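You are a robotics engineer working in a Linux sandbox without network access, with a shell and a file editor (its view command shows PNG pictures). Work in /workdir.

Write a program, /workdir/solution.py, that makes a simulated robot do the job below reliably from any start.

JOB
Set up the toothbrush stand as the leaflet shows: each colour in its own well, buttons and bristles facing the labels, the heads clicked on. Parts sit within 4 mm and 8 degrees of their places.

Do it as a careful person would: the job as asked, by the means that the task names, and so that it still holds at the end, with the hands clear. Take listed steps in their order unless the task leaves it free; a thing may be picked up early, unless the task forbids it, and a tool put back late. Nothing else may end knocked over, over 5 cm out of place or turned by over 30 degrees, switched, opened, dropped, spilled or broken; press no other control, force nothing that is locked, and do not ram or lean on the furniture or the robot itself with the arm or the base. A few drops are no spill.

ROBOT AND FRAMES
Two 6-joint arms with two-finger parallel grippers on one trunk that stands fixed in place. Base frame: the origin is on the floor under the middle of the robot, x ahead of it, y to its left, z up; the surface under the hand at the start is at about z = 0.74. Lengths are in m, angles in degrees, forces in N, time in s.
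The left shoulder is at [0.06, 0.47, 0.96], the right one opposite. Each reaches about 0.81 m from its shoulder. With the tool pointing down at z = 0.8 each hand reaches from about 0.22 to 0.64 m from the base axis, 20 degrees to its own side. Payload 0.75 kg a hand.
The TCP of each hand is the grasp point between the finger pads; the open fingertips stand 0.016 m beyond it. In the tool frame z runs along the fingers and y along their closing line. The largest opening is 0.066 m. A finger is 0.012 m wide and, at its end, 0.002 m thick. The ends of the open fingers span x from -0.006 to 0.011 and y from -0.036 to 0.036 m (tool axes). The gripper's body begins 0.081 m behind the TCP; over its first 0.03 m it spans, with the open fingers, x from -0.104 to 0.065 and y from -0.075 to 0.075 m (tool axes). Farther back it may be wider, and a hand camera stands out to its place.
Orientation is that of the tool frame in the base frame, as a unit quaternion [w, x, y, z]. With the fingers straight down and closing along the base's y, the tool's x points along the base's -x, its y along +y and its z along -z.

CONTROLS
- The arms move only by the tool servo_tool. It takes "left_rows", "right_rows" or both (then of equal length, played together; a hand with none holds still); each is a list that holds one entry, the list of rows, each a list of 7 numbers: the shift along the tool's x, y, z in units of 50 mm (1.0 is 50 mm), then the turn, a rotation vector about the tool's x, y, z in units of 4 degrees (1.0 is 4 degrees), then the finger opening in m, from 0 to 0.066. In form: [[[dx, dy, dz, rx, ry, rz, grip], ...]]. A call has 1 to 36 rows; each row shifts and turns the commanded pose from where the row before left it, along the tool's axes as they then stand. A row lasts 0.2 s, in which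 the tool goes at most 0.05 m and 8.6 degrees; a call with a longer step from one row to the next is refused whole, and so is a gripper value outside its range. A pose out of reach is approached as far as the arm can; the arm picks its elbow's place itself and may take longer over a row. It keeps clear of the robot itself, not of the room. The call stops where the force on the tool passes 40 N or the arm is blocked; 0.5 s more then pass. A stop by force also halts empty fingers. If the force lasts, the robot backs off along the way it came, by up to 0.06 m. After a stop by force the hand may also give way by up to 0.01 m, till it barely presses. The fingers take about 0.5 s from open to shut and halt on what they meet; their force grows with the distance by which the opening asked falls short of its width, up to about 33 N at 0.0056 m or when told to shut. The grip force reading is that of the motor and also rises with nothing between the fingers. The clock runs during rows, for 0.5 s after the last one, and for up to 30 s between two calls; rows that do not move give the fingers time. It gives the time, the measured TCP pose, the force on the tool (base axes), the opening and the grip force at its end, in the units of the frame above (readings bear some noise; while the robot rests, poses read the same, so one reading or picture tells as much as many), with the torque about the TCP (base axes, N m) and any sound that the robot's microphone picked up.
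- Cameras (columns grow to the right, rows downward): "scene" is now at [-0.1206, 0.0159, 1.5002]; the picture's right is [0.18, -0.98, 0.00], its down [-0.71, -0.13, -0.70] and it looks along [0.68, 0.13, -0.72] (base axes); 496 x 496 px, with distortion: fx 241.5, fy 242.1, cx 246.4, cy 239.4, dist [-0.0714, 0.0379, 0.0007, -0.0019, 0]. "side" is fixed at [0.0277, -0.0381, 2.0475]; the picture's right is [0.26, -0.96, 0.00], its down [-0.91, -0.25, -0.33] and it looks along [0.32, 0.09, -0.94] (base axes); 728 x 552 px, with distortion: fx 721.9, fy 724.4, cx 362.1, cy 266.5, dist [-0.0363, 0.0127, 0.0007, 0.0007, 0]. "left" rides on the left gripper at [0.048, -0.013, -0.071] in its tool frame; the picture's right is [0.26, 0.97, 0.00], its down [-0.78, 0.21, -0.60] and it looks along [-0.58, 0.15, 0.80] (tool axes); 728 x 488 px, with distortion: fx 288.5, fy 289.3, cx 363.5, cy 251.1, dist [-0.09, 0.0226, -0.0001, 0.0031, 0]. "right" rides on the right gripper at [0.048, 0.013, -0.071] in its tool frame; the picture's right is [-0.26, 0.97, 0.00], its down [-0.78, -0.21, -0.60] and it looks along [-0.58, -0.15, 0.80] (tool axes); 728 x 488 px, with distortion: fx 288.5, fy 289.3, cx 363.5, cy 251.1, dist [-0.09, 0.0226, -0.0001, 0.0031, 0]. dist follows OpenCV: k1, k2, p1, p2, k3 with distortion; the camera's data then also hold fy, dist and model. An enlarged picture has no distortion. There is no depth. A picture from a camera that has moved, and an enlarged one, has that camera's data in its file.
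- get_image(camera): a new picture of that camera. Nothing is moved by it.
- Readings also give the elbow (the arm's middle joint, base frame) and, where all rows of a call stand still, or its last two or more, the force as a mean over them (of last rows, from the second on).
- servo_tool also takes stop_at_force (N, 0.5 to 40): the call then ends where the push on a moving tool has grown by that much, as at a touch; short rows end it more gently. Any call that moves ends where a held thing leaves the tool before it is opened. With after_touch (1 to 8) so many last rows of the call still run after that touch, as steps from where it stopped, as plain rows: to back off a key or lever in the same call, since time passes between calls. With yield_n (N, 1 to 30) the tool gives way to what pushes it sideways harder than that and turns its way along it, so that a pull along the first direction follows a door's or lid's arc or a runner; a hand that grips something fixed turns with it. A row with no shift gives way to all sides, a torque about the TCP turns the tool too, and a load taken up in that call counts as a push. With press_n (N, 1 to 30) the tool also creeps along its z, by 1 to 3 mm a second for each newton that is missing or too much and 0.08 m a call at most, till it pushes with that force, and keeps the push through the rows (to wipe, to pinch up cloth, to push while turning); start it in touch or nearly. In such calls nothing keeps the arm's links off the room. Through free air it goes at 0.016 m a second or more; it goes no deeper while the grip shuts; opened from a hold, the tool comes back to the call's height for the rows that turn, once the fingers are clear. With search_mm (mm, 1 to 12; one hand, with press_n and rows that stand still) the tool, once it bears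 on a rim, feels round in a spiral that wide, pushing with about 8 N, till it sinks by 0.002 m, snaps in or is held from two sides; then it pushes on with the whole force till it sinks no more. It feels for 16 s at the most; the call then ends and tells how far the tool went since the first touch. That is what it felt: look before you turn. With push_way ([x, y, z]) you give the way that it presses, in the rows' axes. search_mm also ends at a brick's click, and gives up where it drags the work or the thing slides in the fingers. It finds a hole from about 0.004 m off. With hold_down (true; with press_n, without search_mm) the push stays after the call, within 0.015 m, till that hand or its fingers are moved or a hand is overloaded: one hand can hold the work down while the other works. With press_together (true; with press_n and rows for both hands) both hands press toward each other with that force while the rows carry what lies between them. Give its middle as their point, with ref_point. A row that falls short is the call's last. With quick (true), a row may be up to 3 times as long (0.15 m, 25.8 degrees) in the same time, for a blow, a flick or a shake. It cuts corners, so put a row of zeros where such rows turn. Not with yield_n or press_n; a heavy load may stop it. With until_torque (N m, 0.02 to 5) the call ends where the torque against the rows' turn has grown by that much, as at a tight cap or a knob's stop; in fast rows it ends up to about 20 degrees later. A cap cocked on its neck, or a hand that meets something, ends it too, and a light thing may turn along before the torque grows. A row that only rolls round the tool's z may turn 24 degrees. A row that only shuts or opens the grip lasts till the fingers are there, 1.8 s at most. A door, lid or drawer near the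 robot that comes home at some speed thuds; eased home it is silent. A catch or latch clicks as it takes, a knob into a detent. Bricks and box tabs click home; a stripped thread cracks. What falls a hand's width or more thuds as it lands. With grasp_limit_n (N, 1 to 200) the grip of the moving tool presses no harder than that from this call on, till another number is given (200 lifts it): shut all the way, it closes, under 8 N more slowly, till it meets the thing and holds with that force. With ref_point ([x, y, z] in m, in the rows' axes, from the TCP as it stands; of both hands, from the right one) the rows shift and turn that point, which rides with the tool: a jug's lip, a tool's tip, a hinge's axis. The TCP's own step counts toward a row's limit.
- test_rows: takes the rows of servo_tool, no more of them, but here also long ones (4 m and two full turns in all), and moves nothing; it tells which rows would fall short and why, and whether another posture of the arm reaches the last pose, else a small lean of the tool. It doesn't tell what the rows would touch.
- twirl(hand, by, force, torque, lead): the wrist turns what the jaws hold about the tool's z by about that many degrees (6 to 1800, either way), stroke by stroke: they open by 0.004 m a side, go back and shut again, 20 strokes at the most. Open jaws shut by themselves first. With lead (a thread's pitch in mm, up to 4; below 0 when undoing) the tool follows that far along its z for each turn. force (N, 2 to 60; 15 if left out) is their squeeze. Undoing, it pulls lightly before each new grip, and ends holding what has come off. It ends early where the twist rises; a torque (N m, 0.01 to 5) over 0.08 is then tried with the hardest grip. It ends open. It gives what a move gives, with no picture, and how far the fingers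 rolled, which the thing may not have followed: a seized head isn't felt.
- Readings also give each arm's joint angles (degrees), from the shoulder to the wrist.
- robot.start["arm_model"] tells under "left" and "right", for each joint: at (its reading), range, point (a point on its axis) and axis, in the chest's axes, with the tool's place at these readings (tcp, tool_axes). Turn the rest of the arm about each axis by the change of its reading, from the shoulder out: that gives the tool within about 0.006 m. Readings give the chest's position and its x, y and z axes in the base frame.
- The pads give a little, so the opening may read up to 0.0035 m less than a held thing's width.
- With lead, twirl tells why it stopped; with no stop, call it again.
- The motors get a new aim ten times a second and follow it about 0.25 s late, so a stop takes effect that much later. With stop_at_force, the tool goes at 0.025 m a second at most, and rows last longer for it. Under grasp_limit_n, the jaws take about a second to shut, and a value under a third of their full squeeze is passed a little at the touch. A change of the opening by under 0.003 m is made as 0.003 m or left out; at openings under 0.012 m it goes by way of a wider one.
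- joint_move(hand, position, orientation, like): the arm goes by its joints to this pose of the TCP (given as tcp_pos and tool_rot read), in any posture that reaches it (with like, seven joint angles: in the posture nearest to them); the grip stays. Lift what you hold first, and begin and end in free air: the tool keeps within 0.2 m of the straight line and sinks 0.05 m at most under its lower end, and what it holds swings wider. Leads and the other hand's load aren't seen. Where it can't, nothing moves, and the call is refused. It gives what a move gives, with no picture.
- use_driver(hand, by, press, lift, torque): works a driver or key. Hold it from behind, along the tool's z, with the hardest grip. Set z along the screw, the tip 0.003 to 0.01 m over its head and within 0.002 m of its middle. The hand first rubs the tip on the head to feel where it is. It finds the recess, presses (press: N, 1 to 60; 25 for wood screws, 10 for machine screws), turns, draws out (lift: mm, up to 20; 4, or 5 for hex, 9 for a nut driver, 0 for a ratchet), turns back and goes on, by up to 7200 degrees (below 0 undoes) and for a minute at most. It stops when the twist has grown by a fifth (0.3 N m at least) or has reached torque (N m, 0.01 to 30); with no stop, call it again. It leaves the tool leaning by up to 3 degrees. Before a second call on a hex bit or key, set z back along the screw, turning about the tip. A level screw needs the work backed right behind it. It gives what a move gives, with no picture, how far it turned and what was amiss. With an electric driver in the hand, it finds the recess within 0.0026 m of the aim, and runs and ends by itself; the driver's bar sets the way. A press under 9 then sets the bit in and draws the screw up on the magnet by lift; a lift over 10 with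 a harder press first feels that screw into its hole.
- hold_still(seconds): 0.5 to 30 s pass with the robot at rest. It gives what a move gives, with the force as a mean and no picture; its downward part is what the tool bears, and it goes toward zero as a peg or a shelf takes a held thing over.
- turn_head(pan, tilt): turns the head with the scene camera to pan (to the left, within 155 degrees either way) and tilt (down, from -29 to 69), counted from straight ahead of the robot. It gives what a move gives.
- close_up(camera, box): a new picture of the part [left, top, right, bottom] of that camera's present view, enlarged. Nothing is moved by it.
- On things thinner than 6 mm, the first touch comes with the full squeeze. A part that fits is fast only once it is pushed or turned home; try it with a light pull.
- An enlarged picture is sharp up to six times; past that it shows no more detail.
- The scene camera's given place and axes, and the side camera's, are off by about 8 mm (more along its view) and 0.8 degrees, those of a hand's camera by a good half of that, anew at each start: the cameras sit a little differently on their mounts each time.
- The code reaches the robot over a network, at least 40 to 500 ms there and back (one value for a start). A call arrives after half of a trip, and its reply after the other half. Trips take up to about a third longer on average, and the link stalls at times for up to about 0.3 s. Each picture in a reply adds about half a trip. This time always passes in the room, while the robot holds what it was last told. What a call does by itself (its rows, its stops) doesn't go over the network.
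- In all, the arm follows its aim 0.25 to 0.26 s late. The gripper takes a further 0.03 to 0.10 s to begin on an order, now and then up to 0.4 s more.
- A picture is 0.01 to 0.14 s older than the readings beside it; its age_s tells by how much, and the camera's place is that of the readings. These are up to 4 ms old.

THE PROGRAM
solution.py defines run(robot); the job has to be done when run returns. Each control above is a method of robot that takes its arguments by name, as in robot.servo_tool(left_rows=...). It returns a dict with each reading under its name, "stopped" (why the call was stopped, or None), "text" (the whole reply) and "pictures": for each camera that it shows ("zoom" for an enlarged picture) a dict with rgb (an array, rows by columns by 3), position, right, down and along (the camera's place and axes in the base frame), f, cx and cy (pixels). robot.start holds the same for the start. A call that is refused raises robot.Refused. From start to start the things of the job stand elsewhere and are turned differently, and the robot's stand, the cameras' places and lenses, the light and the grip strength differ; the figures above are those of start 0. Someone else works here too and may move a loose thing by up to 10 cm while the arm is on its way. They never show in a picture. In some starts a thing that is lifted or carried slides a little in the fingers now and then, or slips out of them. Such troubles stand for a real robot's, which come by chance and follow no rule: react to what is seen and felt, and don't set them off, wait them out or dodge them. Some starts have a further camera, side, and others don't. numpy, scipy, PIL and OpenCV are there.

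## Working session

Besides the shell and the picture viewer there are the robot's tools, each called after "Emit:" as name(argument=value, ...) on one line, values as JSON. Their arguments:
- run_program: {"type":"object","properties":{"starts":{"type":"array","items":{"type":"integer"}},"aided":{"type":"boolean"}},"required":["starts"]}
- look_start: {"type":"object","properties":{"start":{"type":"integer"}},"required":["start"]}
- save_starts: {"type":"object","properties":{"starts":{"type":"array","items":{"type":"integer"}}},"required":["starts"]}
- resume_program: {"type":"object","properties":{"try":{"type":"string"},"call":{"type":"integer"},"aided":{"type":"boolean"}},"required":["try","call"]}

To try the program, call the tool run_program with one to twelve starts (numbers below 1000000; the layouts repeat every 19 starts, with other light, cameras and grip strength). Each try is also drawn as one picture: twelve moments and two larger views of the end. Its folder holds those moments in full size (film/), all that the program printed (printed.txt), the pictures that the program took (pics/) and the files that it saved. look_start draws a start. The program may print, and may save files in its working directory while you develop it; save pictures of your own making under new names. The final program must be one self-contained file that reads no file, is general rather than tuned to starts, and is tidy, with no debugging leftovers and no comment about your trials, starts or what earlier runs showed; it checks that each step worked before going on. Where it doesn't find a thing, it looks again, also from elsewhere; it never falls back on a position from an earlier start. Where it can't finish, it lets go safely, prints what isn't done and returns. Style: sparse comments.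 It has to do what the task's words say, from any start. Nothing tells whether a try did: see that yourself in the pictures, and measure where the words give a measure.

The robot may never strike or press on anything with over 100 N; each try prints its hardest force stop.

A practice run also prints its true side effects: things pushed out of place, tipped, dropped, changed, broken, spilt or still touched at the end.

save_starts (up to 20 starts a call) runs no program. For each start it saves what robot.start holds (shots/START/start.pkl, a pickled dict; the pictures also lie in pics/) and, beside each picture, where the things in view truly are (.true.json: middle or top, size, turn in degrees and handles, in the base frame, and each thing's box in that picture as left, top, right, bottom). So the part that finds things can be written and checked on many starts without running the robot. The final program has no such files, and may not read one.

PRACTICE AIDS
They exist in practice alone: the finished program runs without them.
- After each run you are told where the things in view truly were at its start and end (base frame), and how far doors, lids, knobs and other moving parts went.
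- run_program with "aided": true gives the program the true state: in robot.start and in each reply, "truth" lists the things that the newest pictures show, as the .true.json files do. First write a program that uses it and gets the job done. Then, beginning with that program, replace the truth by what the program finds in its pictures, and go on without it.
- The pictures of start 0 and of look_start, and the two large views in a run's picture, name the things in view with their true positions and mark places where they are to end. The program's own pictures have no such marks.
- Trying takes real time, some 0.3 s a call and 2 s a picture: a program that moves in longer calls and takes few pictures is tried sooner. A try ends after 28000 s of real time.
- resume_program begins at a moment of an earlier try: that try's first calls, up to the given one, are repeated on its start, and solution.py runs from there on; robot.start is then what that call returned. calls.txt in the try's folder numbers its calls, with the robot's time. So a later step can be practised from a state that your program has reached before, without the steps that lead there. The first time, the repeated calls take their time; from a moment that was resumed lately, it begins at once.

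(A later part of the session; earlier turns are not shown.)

```bash
cd /workdir; cat src/i_hands.py
```

```text
# ---------------------------------------------------------------- taking and putting

class Hands(Search):
    def confirm(self, arm, part, wide):
        """Measures the part, and what stands near it, from the hand that is about to take it."""
        points = around(part.corners(), 0.08, part.height) if wide else part.corners()
        picture = self.photo(arm.camera, points)
        for thing in self.loose_things() * wide:
            if thing is not part and distance(place(part.pose), thing.solids(), 0.2) < 0.12:
                if self.measure(picture, thing) is False:
                    raise Lost(thing)
        seen = self.measure(picture, part)
        if part.kind in FACING and not wide:
            angle, gain, lead = self.front(picture, part)
            if abs(angle) > 15 and min(gain, lead) > 7:
                self.turn_about(part, angle)
                self.measure(picture, part)
                raise Setback(f"the {part.name} faces another way")
        if seen is False or not (seen or wide):
            raise Lost(part)

    def take(self, move):
        arm, part, grips = move.arm, move.part, Grips(move.part)
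        hold, back = grips.poses[move.grip], grips.backs[move.grip]
        arm.opening = grips.width + PLAY
        afar = arm.solve(shift(z=0.03) @ part.pose @ back @ shift(z=-0.06))
        if reachable(afar) and self.room(arm, afar, self.solids()) > 0.015:
            self.travel(arm, afar)
            self.confirm(arm, part, True)
        self.travel(arm, arm.solve(part.pose @ back))
        self.confirm(arm, part, False)
        solids = self.solids(self.stack(part))
        if self.room(arm, arm.solve(part.pose @ hold), solids) < 0:
            raise Setback(f"the {part.name} is too close to something")
        arm.glide(part.pose @ back)
        arm.glide(part.pose @ hold)
        arm.settle(part.pose @ hold, grips.pad, 0.9 * MM, 1.2 * MM)
        arm.grip(0, grasp_limit_n=grips.squeeze)
        arm.hold, arm.retreat = move.grip, inv(hold) @ back
        if abs(arm.width - grips.width + 1.3 * MM) > 2.5 * MM:
            self.let_go(arm, part)
            raise Lost(part)
        T, A, lift = inv(arm.tool.pose) @ part.pose, adjoint(hold @ shift(*grips.pad)), part.lift
        T = shift(y=-apply(T @ hold, grips.pad)[1]) @ T
        if not part.loose:
            part.parent.loosen(part.parent.slack * 0.05)
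        part.rest(arm.tool, T, A @ spread([1.5, 0.3, 1], [1.5, 2.5, 1.5]) @ A.T,
                  A @ spread([4, 0.3, 4], [3, 10, 3]) @ A.T)
        arm.part, arm.held_width = part, arm.width
        if not move.seat.holds(part):
            arm.line(shift(z=lift) @ arm.tool.pose)

    def let_go(self, arm, part):
        arm.part, arm.claims = None, []
        arm.grip(Grips(part).width + PLAY)
        arm.line(arm.tool.pose @ arm.retreat)

    def beneath(self, seat, part):
        """What shows where the seat is; what lies inside a hood does not show truly."""
        if seat.host not in self.handles:
            return [seat.host] * (seat.host is self.stand)
        rim = part.pose[2, 3] if part.kind == "hood" else np.inf
        return [thing for thing in self.stack(seat.host)
                if thing is seat.host or thing is not part and thing.pose[2, 3] + thing.height < rim]

    def track(self, part, pictures):
        """Notes how far the held part has slid along its length, if these pictures show that it has."""
        start, merits = part.T, {}
        for slide in np.arange(-24, 33, 4) * MM:
            if abs(slide) < part.height / 2:
                part.T = start @ shift(z=-slide)
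                fits = [self.fit(picture, part, 0.03 * part.slack)[0] for picture in pictures]
                merits[slide] = sum(fit.merit() for fit in fits if len(fit.rows) >= 20) + 0.1 * (slide == 0)
        slide = max(merits, key=merits.get)
        part.T = start @ shift(z=-slide)
        part.loosen(0.2 * part.slack * (slide != 0))

    def sight(self, arm, seat, camera):
        """Measures the held part against its seat, from its own hand and from the other, whose camera it gives."""
        part = arm.part
        things = [*self.beneath(seat, part), part]
        box = np.array(list(itertools.product((-0.03, 0.03), (-0.03, 0.03), (-0.025, 0.015))))
        near = np.vstack([place(part.pose) + box, apply(seat.pose, Z * seat.gates[-1]) + box / 2])
        points, own = np.vstack([near, part.corners()]), unit(place(arm.camera.pose - part.pose))
        camera = camera or self.peer([self.other(arm)], near, lambda ways: 3 * (ways @ own) ** 2, but=things)
        pictures = [self.photo(arm.camera, points), self.photo(camera, points)]
        self.track(part, pictures)
        seen = [[self.measure(picture, thing) for thing in things] for picture in pictures]
        hosts = seen[0][:-1] + seen[1][:-1]
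        if seat.host is not self.table and True not in hosts:
            if self.look(camera, [self.stand]) == [False]:
                raise Lost(self.stand)
            if seat.host in self.handles and False in hosts and self.inspect(seat.host) is False:
                raise Lost(seat.host)
        if not (self.measure(pictures[0], part) or seen[0][-1] or seen[1][-1] or seat.host is self.table):
            raise Setback(f"the {part.name} is not in the hand as it should be")
        return camera

    def insert(self, arm, seat, bearing):
        """Lowers the held part into its seat, gate by gate, and gives the camera that watches it."""
        part, camera, aside, misses = arm.part, None, np.zeros(2), 0
        end = HEAD_TRAVEL if part.kind == "head" and seat.host is not self.table else -0.5 * MM

        def above(height):
            return shift(*aside, height) @ seat.goal(bearing) @ inv(part.T)

        def offset():
            return place(part.pose - seat.pose)

        def sinks(gate, floor):
            if offset()[2] > gate - 3 * MM and norm(offset()[:2] - aside) > 2 * MM:
                return False
            start = max(offset()[2], floor + MM)
            for height in np.linspace(start, floor, 2 + int((start - floor) / 0.02))[1:]:
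                arm.line(above(height), 0.008)
                if offset()[2] > height + 3 * MM:
                    arm.line(above(height - 4 * MM), 0.008)
                if offset()[2] > max(height + 4 * MM, gate - 4 * MM):
                    return False
            return True

        def seated():
            self.look(arm.camera, [part])
            leeway = (12 if seat.host is self.table else 5.5) * MM
            return norm(offset()[:2]) < leeway and offset()[2] < end + 4 * MM and lean(part.pose) < 5

        if seat.holds(part) and sinks(seat.entry, min(end, offset()[2])) and seated():
            return self.camera
        gates, high = list(seat.gates), arm.solve(above(seat.entry + HOVER + SLIDE))
        if norm(offset()[:2]) > 0.02 and reachable(high) and self.room(arm, high, self.solids([part])) > 5 * MM:
            self.travel(arm, high)
            picture = self.photo(arm.camera, np.vstack([part.corners(), part.corners() - SLIDE * Z]))
            self.track(part, [picture])
            self.measure(picture, part)
        while misses < 5:
            gate = gates[0]
            if offset()[2] < gate + 8 * MM and norm(offset()[:2]) < 0.02:
                arm.line(shift(z=gate + HOVER - offset()[2]) @ arm.tool.pose)
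            if gate == seat.entry:
                self.travel(arm, arm.solve(above(gate + HOVER)))
                arm.claims = arm.solve(np.array([above(0), above(0) @ arm.retreat]))
            part.jostle()
            camera = self.sight(arm, seat, camera)
            if gate != seat.entry and norm(offset()[:2]) > 11 * MM:
                raise Setback(f"the {part.name} has come down beside its seat")
            arm.glide(above(gate + 10 * MM))
            arm.creep(above(gate + np.linspace(10, 3, 4) * MM), True)
            arm.settle(above(gate + 3 * MM), place(part.T), 0.8 * MM, 2.5 * MM)
            arm.creep(above(np.arange(gate + 3 * MM, max(gate - 6 * MM, end), -2 * MM)), False)
            if len(gates) > 1 and sinks(gate, gates[1] + HOVER):
                gates, aside = gates[1:], np.zeros(2)
            elif len(gates) == 1 and sinks(gate, end) and seated():
                return camera
            else:
                misses += 1
                aside = spokes([2.1 * misses])[0, :2] * MM * (misses > 1)
                seat.jostle()
        raise Setback(f"the {part.name} does not go in")

    def click_on(self, arm, seat, bearing):
        """Presses the held head straight down, harder and harder, till it clicks."""
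        part, trim = arm.part, np.zeros(6)

        def level():
            return shift(z=(part.pose - seat.pose)[2, 3]) @ seat.goal(bearing) @ inv(part.T)

        for force in (*range(3, 28, 3), 28, 30, 32):
            pushed = arm.push(level(), place(part.T), force, trim)
            trim += 0.6 * (arm.solve(level()) - arm.q)
            if self.clicked or not pushed or (part.pose - seat.pose)[2, 3] < -8 * MM:
                break
        arm.push(level(), place(part.T), 0, 0)

    def put(self, move):
        """Puts the held part where the move says, lets go and measures how it sits."""
        arm, part, seat = move.arm, move.part, move.seat
        final, self.clicked = seat.host is not self.table, False
        bearing = yaw(self.stand.pose) if final and part.kind in FACING else move.bearing
        try:
            camera = self.insert(arm, seat, bearing)
        except Setback:
            offset = place(part.pose - seat.pose)
            if arm.part is part and norm(offset[:2]) < 0.04:
                arm.line(arm.drawn_in(shift(z=max(seat.entry + HOVER + SLIDE - offset[2], 0)) @ arm.tool.pose))
            raise
        if final and part.kind == "head":
            self.click_on(arm, seat, bearing)
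        held = inv(seat.pose) @ part.pose
        seat.jostle()
        if final:
            part.rest(seat.host, seat.T @ turn(2, yaw(held)), spread([0.4, 0.4, 0.5], [0.5, 0.5, 2]),
                      IN_SEAT, seat.entry + HOVER)
        else:
            T = seat.T @ shift(*held[:2, 3]) @ turn(2, yaw(held))
            part.rest(self.table, T, on_table(T, 2, 2), on_table(T, 6, 12))
        self.let_go(arm, part)
        things = [*self.beneath(seat, part), part]
        seen = self.look(arm.camera, things)[-1]
        if not ((self.inspect(part) if part.kind == "handle" else self.look(camera, things)[-1]) or seen):
            raise Lost(part)

    def fell_in(self, part, seat):
        """Looks whether a part that was lost over its seat has dropped into it."""
        if seat.host is self.table or norm(place(part.pose - seat.pose)[:2]) > 0.03:
            return False
        T = seat.T @ turn(2, yaw(part.pose) - yaw(seat.pose)) @ shift(z=HEAD_TRAVEL / 2 * (part.kind == "head"))
        part.rest(seat.host, T, IN_SEAT, IN_SEAT, seat.entry + HOVER)
        self.withdraw()
        if part.kind == "handle":
            return self.inspect(part)
        things = [*self.beneath(seat, part), part]
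        return self.look(self.peer(self.free_arms(), part.corners(), but=things), things)[-1]
```

View /workdir/runs/030_start82/film.png

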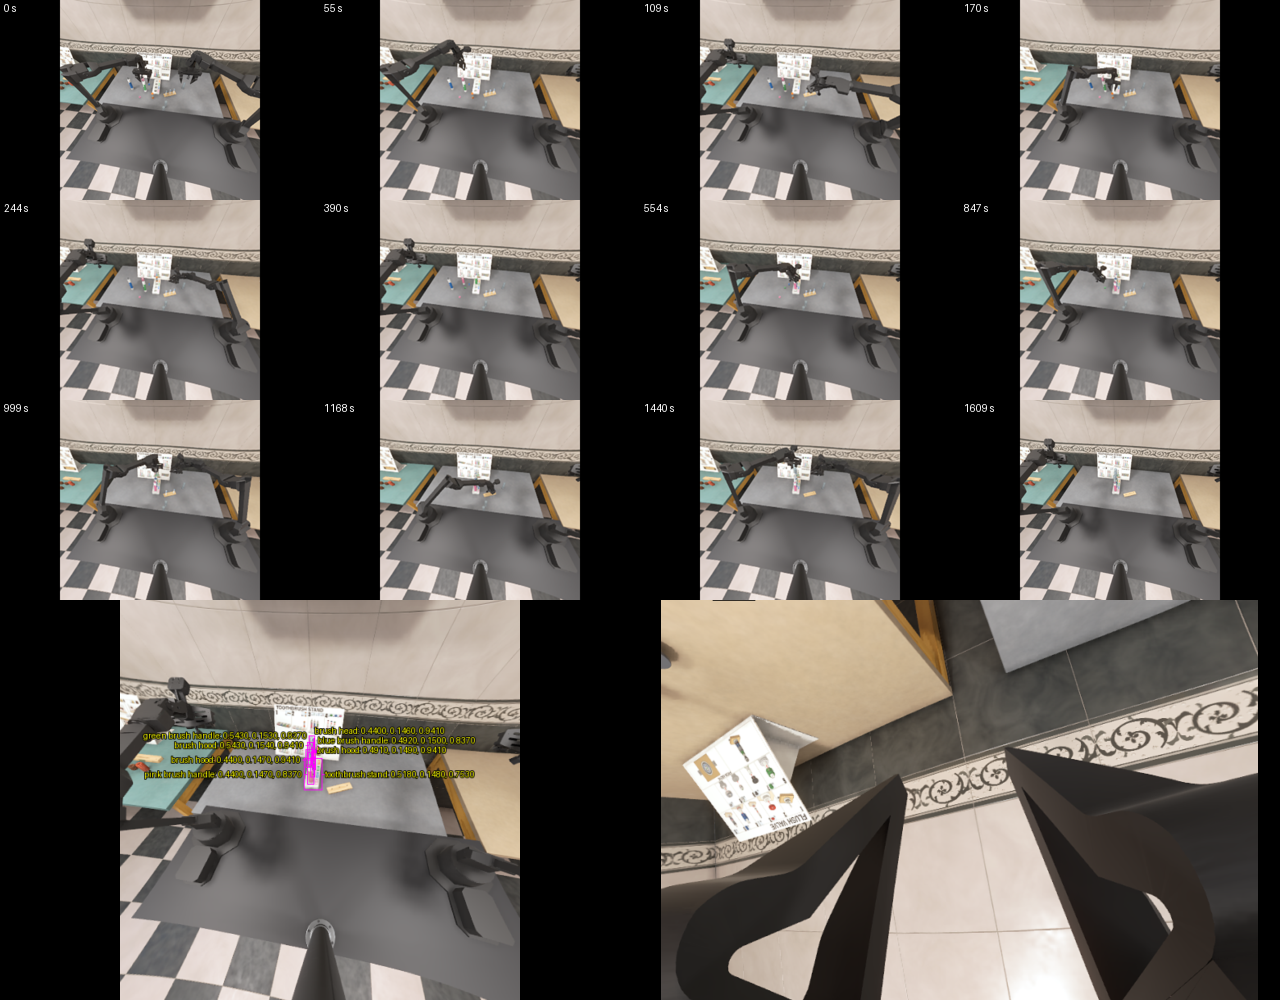

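```bash
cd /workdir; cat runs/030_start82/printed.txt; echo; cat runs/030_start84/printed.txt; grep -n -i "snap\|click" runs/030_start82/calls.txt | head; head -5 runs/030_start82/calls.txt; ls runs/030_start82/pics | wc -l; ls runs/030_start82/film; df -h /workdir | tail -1
```

```text
Not done: head on the blue handle

Not done: head on the green handle
1 3.3 s servo_tool
2 6.1 s servo_tool
3 11.2 s servo_tool
4 12.3 s joint_move
5 17.0 s servo_tool
328
00_0s.png
01_55s.png
02_109s.png
03_170s.png
04_244s.png
05_390s.png
06_554s.png
07_847s.png
08_999s.png
09_1168s.png
10_1440s.png
11_1609s.png
/dev/vda        252G  9.2G   72G  12% /
```

```bash
cd /workdir && ls runs/030_start82/pics | grep -v json | tr '\n' ' '; echo; awk '{print $4}' runs/030_start82/calls.txt | sort | uniq -c; cat mont.py; cat dev.py; cat build.sh
```

```text
000_left.png 000_right.png 000_scene.png 000_side.png 010_zoom.png 011_zoom.png 012_zoom.png 013_zoom.png 014_zoom.png 020_zoom.png 022_zoom.png 025_zoom.png 030_zoom.png 032_zoom.png 035_zoom.png 040_zoom.png 042_zoom.png 050_zoom.png 052_zoom.png 055_zoom.png 060_zoom.png 062_zoom.png 064_zoom.png 070_zoom.png 072_zoom.png 074_zoom.png 078_zoom.png 079_zoom.png 080_zoom.png 086_zoom.png 090_zoom.png 096_zoom.png 101_zoom.png 113_zoom.png 120_zoom.png 122_zoom.png 137_zoom.png 142_zoom.png 144_zoom.png 150_zoom.png 155_zoom.png 163_zoom.png 167_zoom.png 177_zoom.png 184_zoom.png 186_zoom.png 198_zoom.png 202_zoom.png 212_zoom.png 215_zoom.png 219_zoom.png 226_zoom.png 230_zoom.png 241_zoom.png 248_zoom.png 250_zoom.png 263_zoom.png 268_zoom.png 277_zoom.png 280_zoom.png 284_zoom.png 291_zoom.png 295_zoom.png 304_zoom.png 311_zoom.png 313_zoom.png 329_zoom.png 331_zoom.png 342_zoom.png 346_zoom.png 355_zoom.png 358_zoom.png 364_zoom.png 368_zoom.png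 377_zoom.png 384_zoom.png 386_zoom.png 397_zoom.png 399_zoom.png 411_zoom.png 415_zoom.png 417_zoom.png 422_zoom.png 426_zoom.png 431_zoom.png 439_zoom.png 445_zoom.png 447_zoom.png 459_zoom.png 461_zoom.png 472_zoom.png 476_zoom.png 478_zoom.png 483_zoom.png 488_zoom.png 492_zoom.png 502_zoom.png 508_zoom.png 510_zoom.png 522_zoom.png 524_zoom.png 535_zoom.png 539_zoom.png 541_zoom.png 546_zoom.png 551_zoom.png 555_zoom.png 563_zoom.png 569_zoom.png 571_zoom.png 584_zoom.png 596_zoom.png 598_zoom.png 603_zoom.png 608_zoom.png 612_zoom.png 621_zoom.png 627_zoom.png 629_zoom.png 640_zoom.png 657_zoom.png 659_zoom.png 664_zoom.png 668_zoom.png 672_zoom.png 685_zoom.png 691_zoom.png 693_zoom.png 704_zoom.png 717_zoom.png 719_zoom.png 724_zoom.png 729_zoom.png 733_zoom.png 742_zoom.png 749_zoom.png 751_zoom.png 764_zoom.png 766_zoom.png 777_zoom.png 781_zoom.png 783_zoom.png 789_zoom.png 794_zoom.png 805_zoom.png 811_zoom.png 813_zoom.png 833_zoom.png 835_zoom.png 849_zoom.png 853_zoom.png 855_zoom.png 860_zoom.png 864_zoom.png 869_zoom.png 878_zoom.png 884_zoom.png 886_zoom.png 900_zoom.png 902_zoom.png 913_zoom.png 917_zoom.png 919_zoom.png 925_zoom.png 
    160 close_up
    138 hold_still
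    254 joint_move
    313 servo_tool
import sys
from PIL import Image, ImageDraw
out, cols, w = sys.argv[1], int(sys.argv[2]), int(sys.argv[3]); fs=sys.argv[4:]
ims=[]
for f in fs:
    m=Image.open(f).convert('RGB'); s=min(w/m.width, w*.8/m.height); m=m.resize((int(m.width*s),int(m.height*s)),Image.LANCZOS)
    ImageDraw.Draw(m).text((3,3),f.split('/')[-1],fill='red'); ims.append(m)
h=max(m.height for m in ims)
W=Image.new('RGB',(cols*w,h*((len(ims)+cols-1)//cols)))
for i,m in enumerate(ims): W.paste(m,((i%cols)*w,(i//cols)*h))
W.save(out)

# ================================================================ development only
import pickle, time, traceback, builtins
np.set_printoptions(precision=1, suppress=True, linewidth=200)
LOGFILE = open('log.txt', 'w') if 'OFFLINE' not in globals() else None
def say(*a):
    builtins.print(*a, file=LOGFILE, flush=True)
def print(*a):
    builtins.print(*a)
    if LOGFILE: say(*a)
SHOTS = []; T_BEGIN = time.time()
def overlay(picture):
    if not hasattr(picture, 'draw'):
        picture.draw = np.clip(picture.image * 1.25, 0, 255).astype(np.uint8); picture.lines = 0
    return picture.draw
FITS = []; LAST = []
_fit = Cell.fit
def dev_fit(self, picture, thing, slack=0):
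    fit, H = _fit(self, picture, thing, slack); LAST.append(fit); return fit, H
Cell.fit = dev_fit
_tell = Fit.tell
def dev_tell(self, belief, H): self.told = True; LAST.append(self); _tell(self, belief, H)
Fit.tell = dev_tell
def draw(cell, picture, thing, fit, k):
    if hasattr(fit, 'miss') and LOGFILE:
        im = overlay(picture); uv = picture.pixels(apply(fit.T, fit.rows[:, :3]))
        for p, m in zip(uv, fit.miss): cv2.circle(im, tuple(int(v) for v in p * 8), 11, (0, 255, 0) if abs(m) < 1.2 else (255, 0, 0), -1, cv2.LINE_AA, 3)
        picture.lines += 1
        cv2.putText(im, f'{picture.file} {picture.camera.name} {thing.name} q{fit.quality:.2f} n{len(fit.rows)} s{fit.surprise:.0f} k{k}', (3, 16 + 14 * picture.lines), 0, .5, (255, 255, 0), 1)
        cv2.imwrite(f'o{picture.file:03d}.jpg', im[..., ::-1], [cv2.IMWRITE_JPEG_QUALITY, 80])
def err(cell, thing):
    e = true_error(cell, thing); return '' if e is None else f' true{e}'
_measure = Cell.measure
def dev_measure(self, picture, thing):
    LAST.clear(); before = thing.pose; r = _measure(self, picture, thing); k = ([i for i, f in enumerate(LAST) if hasattr(f, 'told')] + [0])[0]; fit = LAST[k]
    draw(self, picture, thing, fit, k)
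    if len(fit.rows) >= 14:
        say(f"    m {picture.file} {picture.camera.name} {thing.name}: { {True: '', False: 'NO ', None: 'UNSURE '}[r]}q{fit.quality:.2f} s{fit.surprise:.0f} n{len(fit.rows)}" + f" LOOSE{k}" * (k > 0) + f" d{norm((thing.pose - before)[:3, 3]) * 1e3:.1f}" + err(self, thing))
    return r
Cell.measure = dev_measure
_find = Search.find
def dev_find(self, thing, pictures):
    LAST.clear(); t0 = time.process_time(); _find(self, thing, pictures)
    if thing.found: draw(self, LAST[-1].picture, thing, LAST[-1], 9)
    say(f'    f {pictures[0].file} {pictures[0].camera.name} {thing.name}:', f'q{LAST[-1].quality:.2f} n{len(LAST[-1].rows)} at {thing.pose[:3, 3] * 1e3} lean {lean(thing.pose):.0f}' + err(self, thing) if thing.found else 'missing', f'{time.process_time() - t0:.0f}s')
Search.find = dev_find
_front = Search.front
def dev_front(self, picture, part):
    r = _front(self, picture, part); say('    front', picture.file, part.name, np.array(r)); return r
Search.front = dev_front
_lose = Search.lose
def dev_lose(self, thing):
    print('  LOSE', thing.name, 'call', self.robot.n, 'pic', self.robot.photos - 1); _lose(self, thing)
Search.lose = dev_lose
def dev6(T):
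    v = log(T); return np.r_[v[:3] * 1e3, np.degrees(v[3:])]
def traced(cls, name):
    inner = getattr(cls, name)
    def f(self, *a, **k):
        r = inner(self, *a, **k); cell = self.cell; seat = getattr(cell, 'aiming', None)
        if seat is not None and self.part is not None:
            d = dev6(inv(seat[0].goal(seat[1])) @ self.part.pose)
            say('      ', name, d.round(1), *([a[2], np.array(cell.robot.last[self.side + '_force']), a[3]] if name == 'push' else []))
        return r
    setattr(cls, name, f)
for _n in ('line', 'settle', 'push', 'creep'): traced(Arm, _n)
TRACE = []
_lead = Arm.lead
def dev_lead(self, q):
    self.want = q; return _lead(self, q)
Arm.lead = dev_lead
_drive = Arm.drive
def dev_drive(self, control, **k):
    import sys; q0 = self.q
    try: return _drive(self, control, **k)
    finally:
        f = sys._getframe(1); names = []
        while f and len(names) < 5: names.append(f.f_code.co_name); f = f.f_back
        r = self.cell.robot
        TRACE.append(dict(n=r.n, t=r.time, side=self.side, control=control, by=names, q0=q0, q=self.q, aim=self.aim, want=getattr(self, 'want', None), way=self.way.copy(), learnt=self.learnt.copy(), force=r.last.get(self.side + '_force'), width=self.width, part=self.part and self.part.name))
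Arm.drive = dev_drive
_insert = Hands.insert
def dev_insert(self, arm, seat, T):
    self.aiming = seat, T; return _insert(self, arm, seat, T)
Hands.insert = dev_insert
_take = Hands.take
def dev_take(self, move):
    self.aiming = None; say(f'TAKE {move.part.name} {move.arm.side} tilt {TILTS[move.grip[0]]} cost {move.cost:.1f} call {self.robot.n} t {self.robot.time:.0f}', 'RELAY' * (move.seat.host is self.table)); _take(self, move); say('    width', move.arm.width)
Hands.take = dev_take
_put = Hands.put
def dev_put(self, move):
    _put(self, move); part = move.part; self.aiming = None
    say('  PUT', part.name, dev6(inv(move.seat.goal(move.bearing)) @ part.pose), f'askew {wrap(yaw(part.pose) - yaw(self.stand.pose)):.1f}' * (part.kind in FACING), err(self, part), 'click' * (part.kind == 'head' and self.clicked))
Hands.put = dev_put
_advance = Job.advance
def dev_advance(self):
    checkpoint(self); _advance(self)
Job.advance = dev_advance
class Saver(pickle.Pickler):
    def reducer_override(self, obj):
        if type(obj).__name__ in globals() and type(obj) is globals()[type(obj).__name__] and not isinstance(obj, Rotation):
            return getattr, (Maker, type(obj).__name__), obj.__dict__
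        return NotImplemented
    def persistent_id(self, obj): return 'maker' if obj is Maker else None
class _Maker:
    def __getattr__(self, name): return object.__new__(globals()[name])
Maker = _Maker()
class Loader(pickle.Unpickler):
    def persistent_load(self, pid): return Maker
def checkpoint(cell):
    if not LOGFILE: return
    robot, cell.robot, cell.aiming = cell.robot, None, None
    try:
        with open(f'state{robot.n:04d}.pkl', 'wb') as f: Saver(f).dump((cell, robot.truth, robot.n))
    except Exception as e: print('checkpoint failed', e)
    finally: cell.robot = robot
def restore(path, robot):
    cell, truth, n = Loader(open(path, 'rb')).load(); cell.robot = robot; robot.n = n; robot.truth = truth; cell.rise = lambda: None; return cell
class Spy:
    def __init__(s, robot): s._r = robot; s.start = robot.start; s.Refused = robot.Refused; s.n = s.photos = 0; s.truth = robot.start.get('truth', []); s.time = 0
    def __getattr__(s, name):
        def f(**kw):
            if time.time() - T_BEGIN > 5400: raise SystemExit('watchdog')
            try: r = getattr(s._r, name)(**kw)
            except s.Refused as e: say('  REFUSED', s.n, name, str(e)[:200]); raise
            s.n += 1; s.photos += name == 'close_up'; s.last = r; s.time = r.get('time_s', s.time)
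            if r.get('truth'): s.truth = r['truth']
            if r.get('stopped'): print('  STOP', s.n, r['stopped'][:150])
            odd = [l for l in r['text'].split('\n') if not l.startswith(('left', 'right', 'chest', 'head', 'time_s', 'stopped', 'stops so far'))]
            if odd and (name != 'close_up' or 'heard' in r['text']): say('  TEXT', s.n, [l[:160] for l in odd])
            return r
        return f
_photo = Cell.photo
def dev_photo(self, camera, points):
    p = _photo(self, camera, points); p.file = self.robot.photos - 1; return p
Cell.photo = dev_photo
TRUE_NAME = dict(stand='toothbrush stand', leaflet='toothbrush stand leaflet', block='peg block', timer='sand timer', head='brush head', hood='brush hood', handle='%s brush handle', ring='%s ring')
def true_poses(truth, thing):
    name = TRUE_NAME[thing.kind] % thing.colour if thing.colour else TRUE_NAME[thing.kind]
    return [shift(*t['centre'][:2], t['foot_top_z'][0]) @ turn(2, t['yaw']) @ shift(y=.001 * (thing.kind == 'head')) for t in truth if t['name'] == name]
def true_error(cell, thing):
    c = true_poses(cell.robot.truth, thing)
    if not c: return None
    T = min(c, key=lambda T: norm(T[:3, 3] - thing.pose[:3, 3]))
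    return np.r_[(thing.pose[:3, 3] - T[:3, 3]) * 1e3, wrap(yaw(thing.pose) - yaw(T)) * (thing.kind in ('stand', 'block', 'head', 'handle'))].round(1)
def seed(cell, truth):
    for thing in cell.things:
        c = true_poses(truth, thing); k = [t for t in cell.things if t.name == thing.name].index(thing)
        if k < len(c):
            thing.rest(cell.table, c[k], spread(np.array([3, 3, .2]), np.array([.05, .05, 1.5])), on_table(c[k], 6, 12)); thing.faced = True
        else: print('not in truth', thing.name)
def sd(cell, a, b):
    T, H = cell.belief.relate(a, b); s = np.sqrt(np.diag(H @ cell.belief.P @ H.T)); return np.r_[s[:3] * 1e3, np.degrees(s[3:])]
def run(robot):
    cell = restore(RESUME, Spy(robot)) if 'RESUME' in globals() else Job(Spy(robot)); t0 = time.time()
    try:
        if 'experiment' in globals(): experiment(cell)
        else: cell.work(); cell.finish()
    except (Exception, SystemExit): print(traceback.format_exc()[-1500:])
    finally: pickle.dump(TRACE, open('trace.pkl', 'wb')); print('real', round(time.time() - t0), 'cpu', round(time.process_time()), 'calls', cell.robot.n, 'pics', cell.robot.photos, 'sim', round(cell.robot.time))
#!/bin/sh
cd /workdir && cat src/[a-z]_*.py "$@" > solution.py && python3 -m py_compile solution.py && wc -l solution.py
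```

```bash
cd /workdir && cat src/a_geometry.py src/b_shapes.py
```

```text
"""Sets up the toothbrush stand in the leaflet's order: timer, handles, rings, heads, hoods.

One Kalman filter holds the arms' joint offsets, the cameras' mounts and the pose of every thing.
It is fed by fitting the things' outlines to the edges in the pictures. Grips and paths are planned
against that model, and each step is checked by sight before the next one begins.
"""
import itertools
from collections import namedtuple
from contextlib import suppress

import cv2
import numpy as np
from scipy.sparse.csgraph import dijkstra
from scipy.spatial.transform import Rotation

MM = 0.001
TABLE = 0.74
X, Y, Z = np.eye(3)


class Setback(Exception):
    """A step did not work out."""


class Missing(Setback):
    """A search came to nothing."""


class Lost(Setback):
    """A thing is not where it was thought to be."""

    def __init__(self, thing):
        super().__init__(f"the {thing.name} is not where it was")
        self.thing = thing


# ---------------------------------------------------------------- geometry

def norm(v):
    return np.linalg.norm(v, axis=-1)


def unit(v):
    v = np.asarray(v, float)
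    return v / np.maximum(norm(v), 1e-12)[..., None]


def wrap(degrees):
    return (degrees + 180) % 360 - 180


def turn(axis, degrees):
    angle = np.radians(degrees)
    i, j = (axis + 1) % 3, (axis + 2) % 3
    T = np.zeros(np.shape(angle) + (4, 4))
    T[..., axis, axis] = T[..., 3, 3] = 1
    T[..., i, i] = T[..., j, j] = np.cos(angle)
    T[..., j, i], T[..., i, j] = np.sin(angle), -np.sin(angle)
    return T


def shift(x=0.0, y=0.0, z=0.0):
    offset = np.stack(np.broadcast_arrays(x, y, z), -1)
    T = np.broadcast_to(np.eye(4), offset.shape[:-1] + (4, 4)).copy()
    T[..., :3, 3] = offset
    return T


def frame(rotation, position):
    T = shift(*position)
    T[:3, :3] = rotation
    return T


def inv(T):
    out = T.copy()
    out[..., :3, :3] = np.swapaxes(T[..., :3, :3], -1, -2)
    out[..., :3, 3] = -(out[..., :3, :3] @ T[..., :3, 3:])[..., 0]
    return out


def apply(T, points):
    points = np.asarray(points, float)
    offset = T[..., :3, 3] if points.ndim == 1 else T[..., None, :3, 3]
    return points @ np.swapaxes(T[..., :3, :3], -1, -2) + offset


def exp(step):
    return frame(Rotation.from_rotvec(step[3:]).as_matrix(), step[:3])


def log(T):
    return np.r_[T[:3, 3], Rotation.from_matrix(T[:3, :3]).as_rotvec()]


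def adjoint(T):
    R = T[:3, :3]
    return np.block([[R, np.cross(T[:3, 3], R.T).T], [np.zeros((3, 3)), R]])


def heading(v):
    return np.degrees(np.arctan2(v[..., 1], v[..., 0]))


def yaw(T):
    return heading(T[..., :3, 0])


def place(T):
    return T[..., :3, 3]


def lean(T):
    return np.degrees(np.arccos(np.clip(T[..., 2, 2], -1, 1)))


def spread(mm, degrees):
    """Covariance of a pose from the standard deviations of its shifts and turns."""
    return np.diag(np.r_[np.ones(3) * mm * MM, np.radians(np.ones(3) * degrees)] ** 2)


# ---------------------------------------------------------------- the arm's build

UPPER_ARM = np.array([0.06, 0.0, 0.3])
FOREARM = 0.3
HAND = 0.1997
JOINT_AXES = (2, 1, 1, 2, 1, 2)
JOINT_LOW = np.array([-110, -70, 24, -160, 11, -168])
JOINT_HIGH = np.array([110, 66, 160, 160, 120, 168])
EASY_REACH = 0.578
WIDEST, PLAY = 0.066, 0.014


def forward(q):
    """Frames of the six joints and of the tool, from the shoulder."""
    steps = (None, None, shift(*UPPER_ARM), shift(z=FOREARM), None, None)
    T, frames = np.eye(4), []
    for i, (axis, step) in enumerate(zip(JOINT_AXES, steps)):
        T = (T if step is None else T @ step) @ turn(axis, q[..., i])
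        frames.append(T)
    return frames + [T @ shift(z=HAND)]


def inverse(T):
    """Joint angles for a tool pose; the elbow comes out straight where it is out of reach."""
    wrist = T[..., :3, 3] - HAND * T[..., :3, 2]
    upper, crook = norm(UPPER_ARM), np.arctan2(UPPER_ARM[0], UPPER_ARM[2])
    bend = np.arccos(np.clip((norm(wrist) ** 2 - upper ** 2 - FOREARM ** 2) / (2 * upper * FOREARM), -1, 1))
    rise = np.arctan2(norm(wrist[..., :2]), wrist[..., 2])
    rise = rise - np.arctan2(FOREARM * np.sin(bend), upper + FOREARM * np.cos(bend))
    waist, shoulder, elbow = heading(wrist), np.degrees(rise - crook), np.degrees(bend + crook)
    M = inv(turn(2, waist) @ turn(1, shoulder + elbow)) @ T
    twist = np.degrees(np.arctan2(M[..., 2, 1], -M[..., 2, 0]))
    return np.stack([waist, shoulder, elbow, heading(M[..., :3, 2]), lean(M), twist], -1)


def blend(a, b, share):
    """Postures between two, in which the tool swings round the vertical rather than tumbling."""
    q = a + share[:, None] * (b - a)
    tools = forward(np.array([a, b]))[-1]
    azimuth = heading(tools[:, :3, 1]) - 90
    swing, level = wrap(azimuth - [a[0], b[0]]), turn(2, -azimuth) @ tools
    T = turn(2, q[:, 0] + swing[0] + share * (swing[1] - swing[0])) @ level[0]
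    T[:, :3, :3] = T[:, :3, :3] @ Rotation.from_rotvec(share[:, None] * log(inv(level[0]) @ level[1])[3:]).as_matrix()
    T[:, :3, 3] = place(forward(q)[3]) + HAND * T[:, :3, 2]
    return inverse(T)


def twists(frames):
    """Each joint's motion per radian, as columns (velocity at the origin, turn)."""
    axes = np.array([T[:3, axis] for T, axis in zip(frames, JOINT_AXES)])
    return np.c_[np.cross([T[:3, 3] for T in frames[:6]], axes), axes].T


def finger_balls():
    """Balls (x, y, z, radius in mm) that fill the finger on the +y side of a shut gripper."""
    balls = []
    for back in (1, 4, 8, 13, 19, 26, 35, 46, 59):
        radius = 0.9 + 0.17 * back
        low, high = -3 - 0.4 * back + radius, 9 + (0.2 if back < 50 else 0.3) * back - radius
        balls += [(x, 0.107 * back + radius, 16 - back, radius) for x in np.linspace(low, high, 3 + (back < 20))]
    return balls + [(x, 24, z, 18) for x in (-10, 8) for z in (-62, -80)]


FINGER = np.array(finger_balls()) * MM
PALM = np.array([(x, y, -94, 14) for x in (-20, 0, 20) for y in range(-63, 64, 21)]
                + [(-10, 0, -120, 36), (0, 0, -160, 38), (0, 0, -200, 38),
                   (-55, 0, -125, 24), (-88, 0, -112, 33)]) * MM
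LENS_BALLS = np.array([(53, -14, -80, 17), (32, -8, -86, 9)]) * MM
FOREARM_BALLS = np.array([(0, 0, z, 36) for z in range(0, 280, 45)]) * MM
UPPER_ARM_BALLS = np.array([(0, 0, z, 48) for z in range(0, 301, 60)]) * MM


# ---------------------------------------------------------------- shapes
# Sizes are in mm, with the origin in the middle of a thing's foot and its front towards -y.
# An outline has a row for each edge point: place, tangent, outward direction, paint, gain.

def tint(*rgb):
    return unit(np.array(rgb) - np.mean(rgb))


PAINT = {"pink": tint(165, 80, 120), "blue": tint(30, 85, 160), "green": tint(35, 125, 50),
         "orange": tint(150, 75, 20), "wood": tint(180, 140, 85), "clear": tint(95, 108, 114),
         "light": unit([1, 1, 1]), "dark": -unit([1, 1, 1]), "plain": np.zeros(3)}
COLOURS = ("pink", "blue", "green")
WELLS = (-78, -26, 26, 78)
WELL_Y, WELL_FLOOR, TIMER_FLOOR, STAND_TOP = 4, 6, 10, 26
LABEL_HALF, LABEL_FRONT, LABEL_BACK, LABEL_Z = 19.88, -33.45, -20.55, 26.5
PEGS, BLOCK_TOP = (-45, 0, 45), 10
SHOULDER, COLLAR, HEAD_SEAT, SHAFT_TIP = 150, 158, 159, 182
HEAD_TRAVEL = 14 * MM
LEAFLET_SLOPE = turn(0, -28)


def edge_rows(points, tangent, outward, paint):
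    rows = np.ones((len(points), 13))
    for k, column in enumerate((points, tangent, outward, PAINT[paint])):
        rows[:, 3 * k:3 * k + 3] = column
    return rows


def line(a, b, outward, paint, step=5.0):
    a, b = np.array(a, float), np.array(b, float)
    count = max(1, round(norm(b - a) / step))
    return edge_rows(a + (b - a) * (np.arange(count)[:, None] + 0.5) / count, b - a, outward, paint)


def rectangle(x0, x1, y0, y1, z, paint, step=5.0):
    return np.vstack([line((x0, y, z), (x1, y, z), way * Y, paint, step) for y, way in ((y0, -1), (y1, 1))]
                     + [line((x, y0, z), (x, y1, z), way * X, paint, step) for x, way in ((x0, -1), (x1, 1))])


def moved(T, rows):
    rows = rows.copy()
    rows[:, :9] = (rows[:, :9].reshape(-1, 3) @ T[:3, :3].T).reshape(-1, 9)
    rows[:, :3] += T[:3, 3]
    return rows


def spokes(angles):
    return np.c_[np.cos(angles), np.sin(angles), np.zeros(len(angles))]


def lathe(eye, profile, step):
    """Silhouette and paint borders of a body turned about z; profile: (radius, z, paint up to the next)."""
    corners = np.array([p[:2] for p in profile], float)
    along = unit(np.diff(corners, axis=0))
    normals = along[:, ::-1] * [1, -1]
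    distance, towards = max(norm(eye[:2]), 1e-6), np.arctan2(eye[1], eye[0])
    angles = np.radians(np.arange(7.5, 360, 15))
    out = spokes(towards + angles)
    facing = (normals[:, :1] * (distance * np.cos(angles) - corners[:-1, :1])
              + normals[:, 1:] * (eye[2] - corners[:-1, 1:]))
    rows = [np.empty((0, 13))]
    for i, (r, z, paint) in enumerate(profile[:-1]):
        if paint is None:
            continue
        (r2, z2), (nr, nz) = corners[i + 1], normals[i]
        cosine = (r - nz * (eye[2] - z) / nr) / distance if nr > 1e-6 else 2
        if abs(cosine) < 1 and abs(z2 - z) > 2:
            for side in spokes(towards + np.arccos(cosine) * np.array([-1, 1])):
                rows.append(line(side * r + Z * z, side * r2 + Z * z2, side * nr + Z * nz, paint, step))
        before = profile[i - 1][2] if i else None
        if before is None:
            continue
        points, tangent = out * r + Z * z, np.cross(Z, out)
        if along[i - 1] @ normals[i] > 0.1:
            rim = (facing[i - 1] * facing[i] < 0) & (np.arange(len(out)) % (1 + (r < 7)) == 0)
            mixed = normals[i - 1] * abs(facing[i])[:, None] + normals[i] * abs(facing[i - 1])[:, None]
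            rows.append(edge_rows(points, tangent, out * mixed[:, :1] + Z * mixed[:, 1:], paint)[rim])
        elif before != paint:
            seen = np.minimum(facing[i - 1], facing[i]) > 0.25 * distance
            way, colour = (1, before) if paint == "plain" else (-1, paint)
            rows.append(edge_rows(points, tangent, way * Z, colour)[seen])
    return np.vstack(rows)


def slab(eye, half_x, half_y, bottom, top, corner, fillet, paint, step):
    """Silhouette of a flat box with rounded edges, along its straight stretches."""
    rows = []
    for out, half, length in ((X, half_x, half_y), (-X, half_x, half_y), (Y, half_y, half_x), (-Y, half_y, half_x)):
        along = np.cross(Z, out)
        near = eye @ out > half
        centre = out * (half - fillet) + Z * (bottom + fillet if near else top - fillet)
        normal = unit(np.cross(along, eye - centre))
        normal *= np.sign(normal @ (out + (-Z if near else Z)))
        middle, reach = centre + normal * fillet, along * (length - corner)
        rows.append(line(middle - reach, middle + reach, normal, paint, step))
    return np.vstack(rows)


def stand_outline(eye, _):
    rows = [slab(eye, 112, 40, 2.9, STAND_TOP, 13, 0.5, "light", 8)]
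    for x in WELLS:
        rows.append(rectangle(x - LABEL_HALF, x + LABEL_HALF, LABEL_FRONT, LABEL_BACK, LABEL_Z, "dark", 5.5))
        out = spokes(np.arctan2(eye[1] - WELL_Y, eye[0] - x) + np.radians(np.linspace(-65, 65, 9)))
        radius = 13.35 if x == WELLS[3] else 15.1
        rows.append(edge_rows(out * radius + [x, WELL_Y, STAND_TOP], np.cross(Z, out), out, "dark"))
    return np.vstack(rows)


def block_outline(eye, _):
    return slab(eye, 70, 22, 0, BLOCK_TOP, 4, 1, "wood", 5)


def leaflet_outline(*_):
    board = rectangle(-210, 210, 0, 297, 0, "light", 20)
    return moved(shift(y=-96) @ LEAFLET_SLOPE @ turn(0, 90), board)


def handle_outline(eye, handle):
    colour = handle.colour
    rows = [lathe(eye, [(0, 0, "plain"), (13, 0, "plain"), (14, 1, "plain"), (14.05, 29.1, colour), (13.3, 71, colour),
                        (14.05, 119.1, "plain"), (14, 149.2, "plain"), (13.4, 149.8, "plain"), (6, 149.8, "plain"),
                        (6, 156, None), (2.5, 158, "plain"), (2.5, 178.5, "plain"), (1.25, 182, "plain"),
                        (0, 182, None)], 3.5)]
    for side in (-1, 1):
        if handle.faced and unit((eye - [4.7 * side, -14, 0])[:2]) @ unit([0.35 * side, -1]) > 0.45:
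            rows += [line((4.73 * side, -13.55, 94), (4.73 * side, -13.55, 111), -side * X, colour, 2.5),
                     line((0.65 * side, -14.8, 99), (0.65 * side, -14.8, 105), side * X, "dark", 2),
                     line((2.57 * side, -14.1, 125), (2.57 * side, -14.1, 137), side * X, "dark", 4)]
    return np.vstack(rows)


def timer_outline(eye, _):
    return lathe(eye, [(0, 0, "orange"), (12.05, 0, "orange"), (12.05, 22, "orange"), (11.8, 22, "plain"),
                       (11.8, 72, "orange"), (12.05, 72, "orange"), (12.05, 81.2, "orange"), (11.3, 82, "orange"),
                       (0, 82, None)], 2.5)


def ring_outline(eye, ring):
    colour = ring.colour
    return lathe(eye, [(6.45, 0, colour), (11.47, 0.1, colour), (11.47, 8.3, colour), (10.9, 8.85, colour),
                       (7.75, 8.85, "plain"), (6.45, 7.55, "plain"), (6.45, 0, None)], 2.0)


def head_outline(eye, _):
    stem = lathe(eye, [(0, 0, "plain"), (7.05, 0, "plain"), (7.05, 22.9, "plain"), (4, 34.3, "plain"),
                       (3.2, 57, None)], 2.0)
    T = shift(z=65.2) @ turn(0, 90)
    disc = lathe(apply(inv(T), eye), [(0, -3.1, "plain"), (5.25, -3.1, "plain"), (6.5, -1.85, "plain"),
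                                      (6.5, 2.5, "plain"), (5.2, 2.5, "blue"), (5.2, 9, "blue"), (0, 9, None)], 2.0)
    return np.vstack([stem, moved(T, disc)])


def sleeve(eye, radius, height, paint):
    """The arcs of a thin, open band that stand out against what is behind it."""
    angles = np.radians(np.arange(7.5, 360, 15))
    out, rows = spokes(np.arctan2(eye[1], eye[0]) + angles), []
    for z, way in ((0, -1), (height, 1)):
        climb = 2 * radius * np.cos(angles) * way * (eye[2] - z) / max(norm(eye[:2]), 1e-6)
        shown = ((climb < 0) | (climb > height + 1)) & (abs(np.cos(angles)) > 0.2)
        rows.append(edge_rows(out * radius + Z * z, np.cross(Z, out), way * Z, paint)[shown])
    return np.vstack(rows)


def hood_outline(eye, hood):
    """A grey band and a clear wall. To be found they have to show their tint; on the bare table they are faint."""
    band, wall = ("plain", "plain") if hood.found else ("dark", "clear")
    band = sleeve(eye, 14.28, 6.65, band)
    wall = lathe(eye, [(14.15, 7.5, wall), (14.15, 87, wall), (11.55, 90, wall), (0, 90, None)], 3.0)
    band[:, 12], wall[:, 12] = (2.0, 4.5) if not hood.found else (2.5, 2.5) if hood.loose else (1.3, 1.3)
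    return np.vstack([band, wall])


def finger_outline(opening):
    rows = []
    for side in (-1, 1):
        tip, heel = np.array([8.06, side * opening / 2, 15.35]), np.array([-1.6, side * (opening / 2 - 0.2), 14.9])
        outer = tip + side * 1.76 * Y
        rows += [line(tip, heel, Z, "dark", 1.2),
                 line(heel, heel + 30 * np.array([-0.374, side * 0.107, -1]), -X - side * Y, "dark", 1.2),
                 line(outer, outer + 25 * np.array([0.197, side * 0.448, -1]), Z + side * Y, "dark", 1.2)]
    return np.vstack(rows)


def prism(half_x, half_y, corner, low, high, T=np.eye(4)):
    """An upright solid with a rounded rectangle for its section."""
    T = T @ shift(z=(low + high) / 2)
    T[:3, 3] *= MM
    return T, np.array([half_x - corner, half_y - corner, (high - low) / 2, corner]) * MM


def rod(radius, low, high):
    return prism(radius, radius, radius, low, high)


OUTLINES = {"stand": stand_outline, "block": block_outline, "leaflet": leaflet_outline, "handle": handle_outline,
            "timer": timer_outline, "ring": ring_outline, "head": head_outline, "hood": hood_outline}
SOLIDS = {
    "stand": [prism(112, 40, 12, 0, STAND_TOP)],
    "block": [prism(70, 22, 1, 0, BLOCK_TOP)] + [prism(2.5, 2.5, 2.5, 10, 20, shift(x=x)) for x in PEGS],
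    "leaflet": [prism(210, 20, 1, 0, 297, shift(y=-96) @ LEAFLET_SLOPE @ shift(y=20))],
    "handle": [rod(13.7, 0, SHOULDER), rod(6, SHOULDER, COLLAR), rod(2.5, COLLAR, SHAFT_TIP)],
    "timer": [rod(12, 0, 82)],
    "ring": [rod(11.5, 0, 9)],
    "head": [rod(7, 0, 23), rod(3.5, 23, 59), prism(5.6, 5.6, 5.6, -3, 9, shift(z=65.2) @ turn(0, 90))],
    "hood": [rod(14, 0, 90)],
}
HEIGHT = {"stand": 26, "block": 10, "leaflet": 265, "handle": 182, "timer": 82, "ring": 9, "head": 72, "hood": 90}
RADIUS = {"handle": 14, "timer": 12, "ring": 11.5, "head": 7, "hood": 14}
THINNEST = {"handle": 7, "timer": 22, "ring": 19, "head": 6.5, "hood": 24}
```

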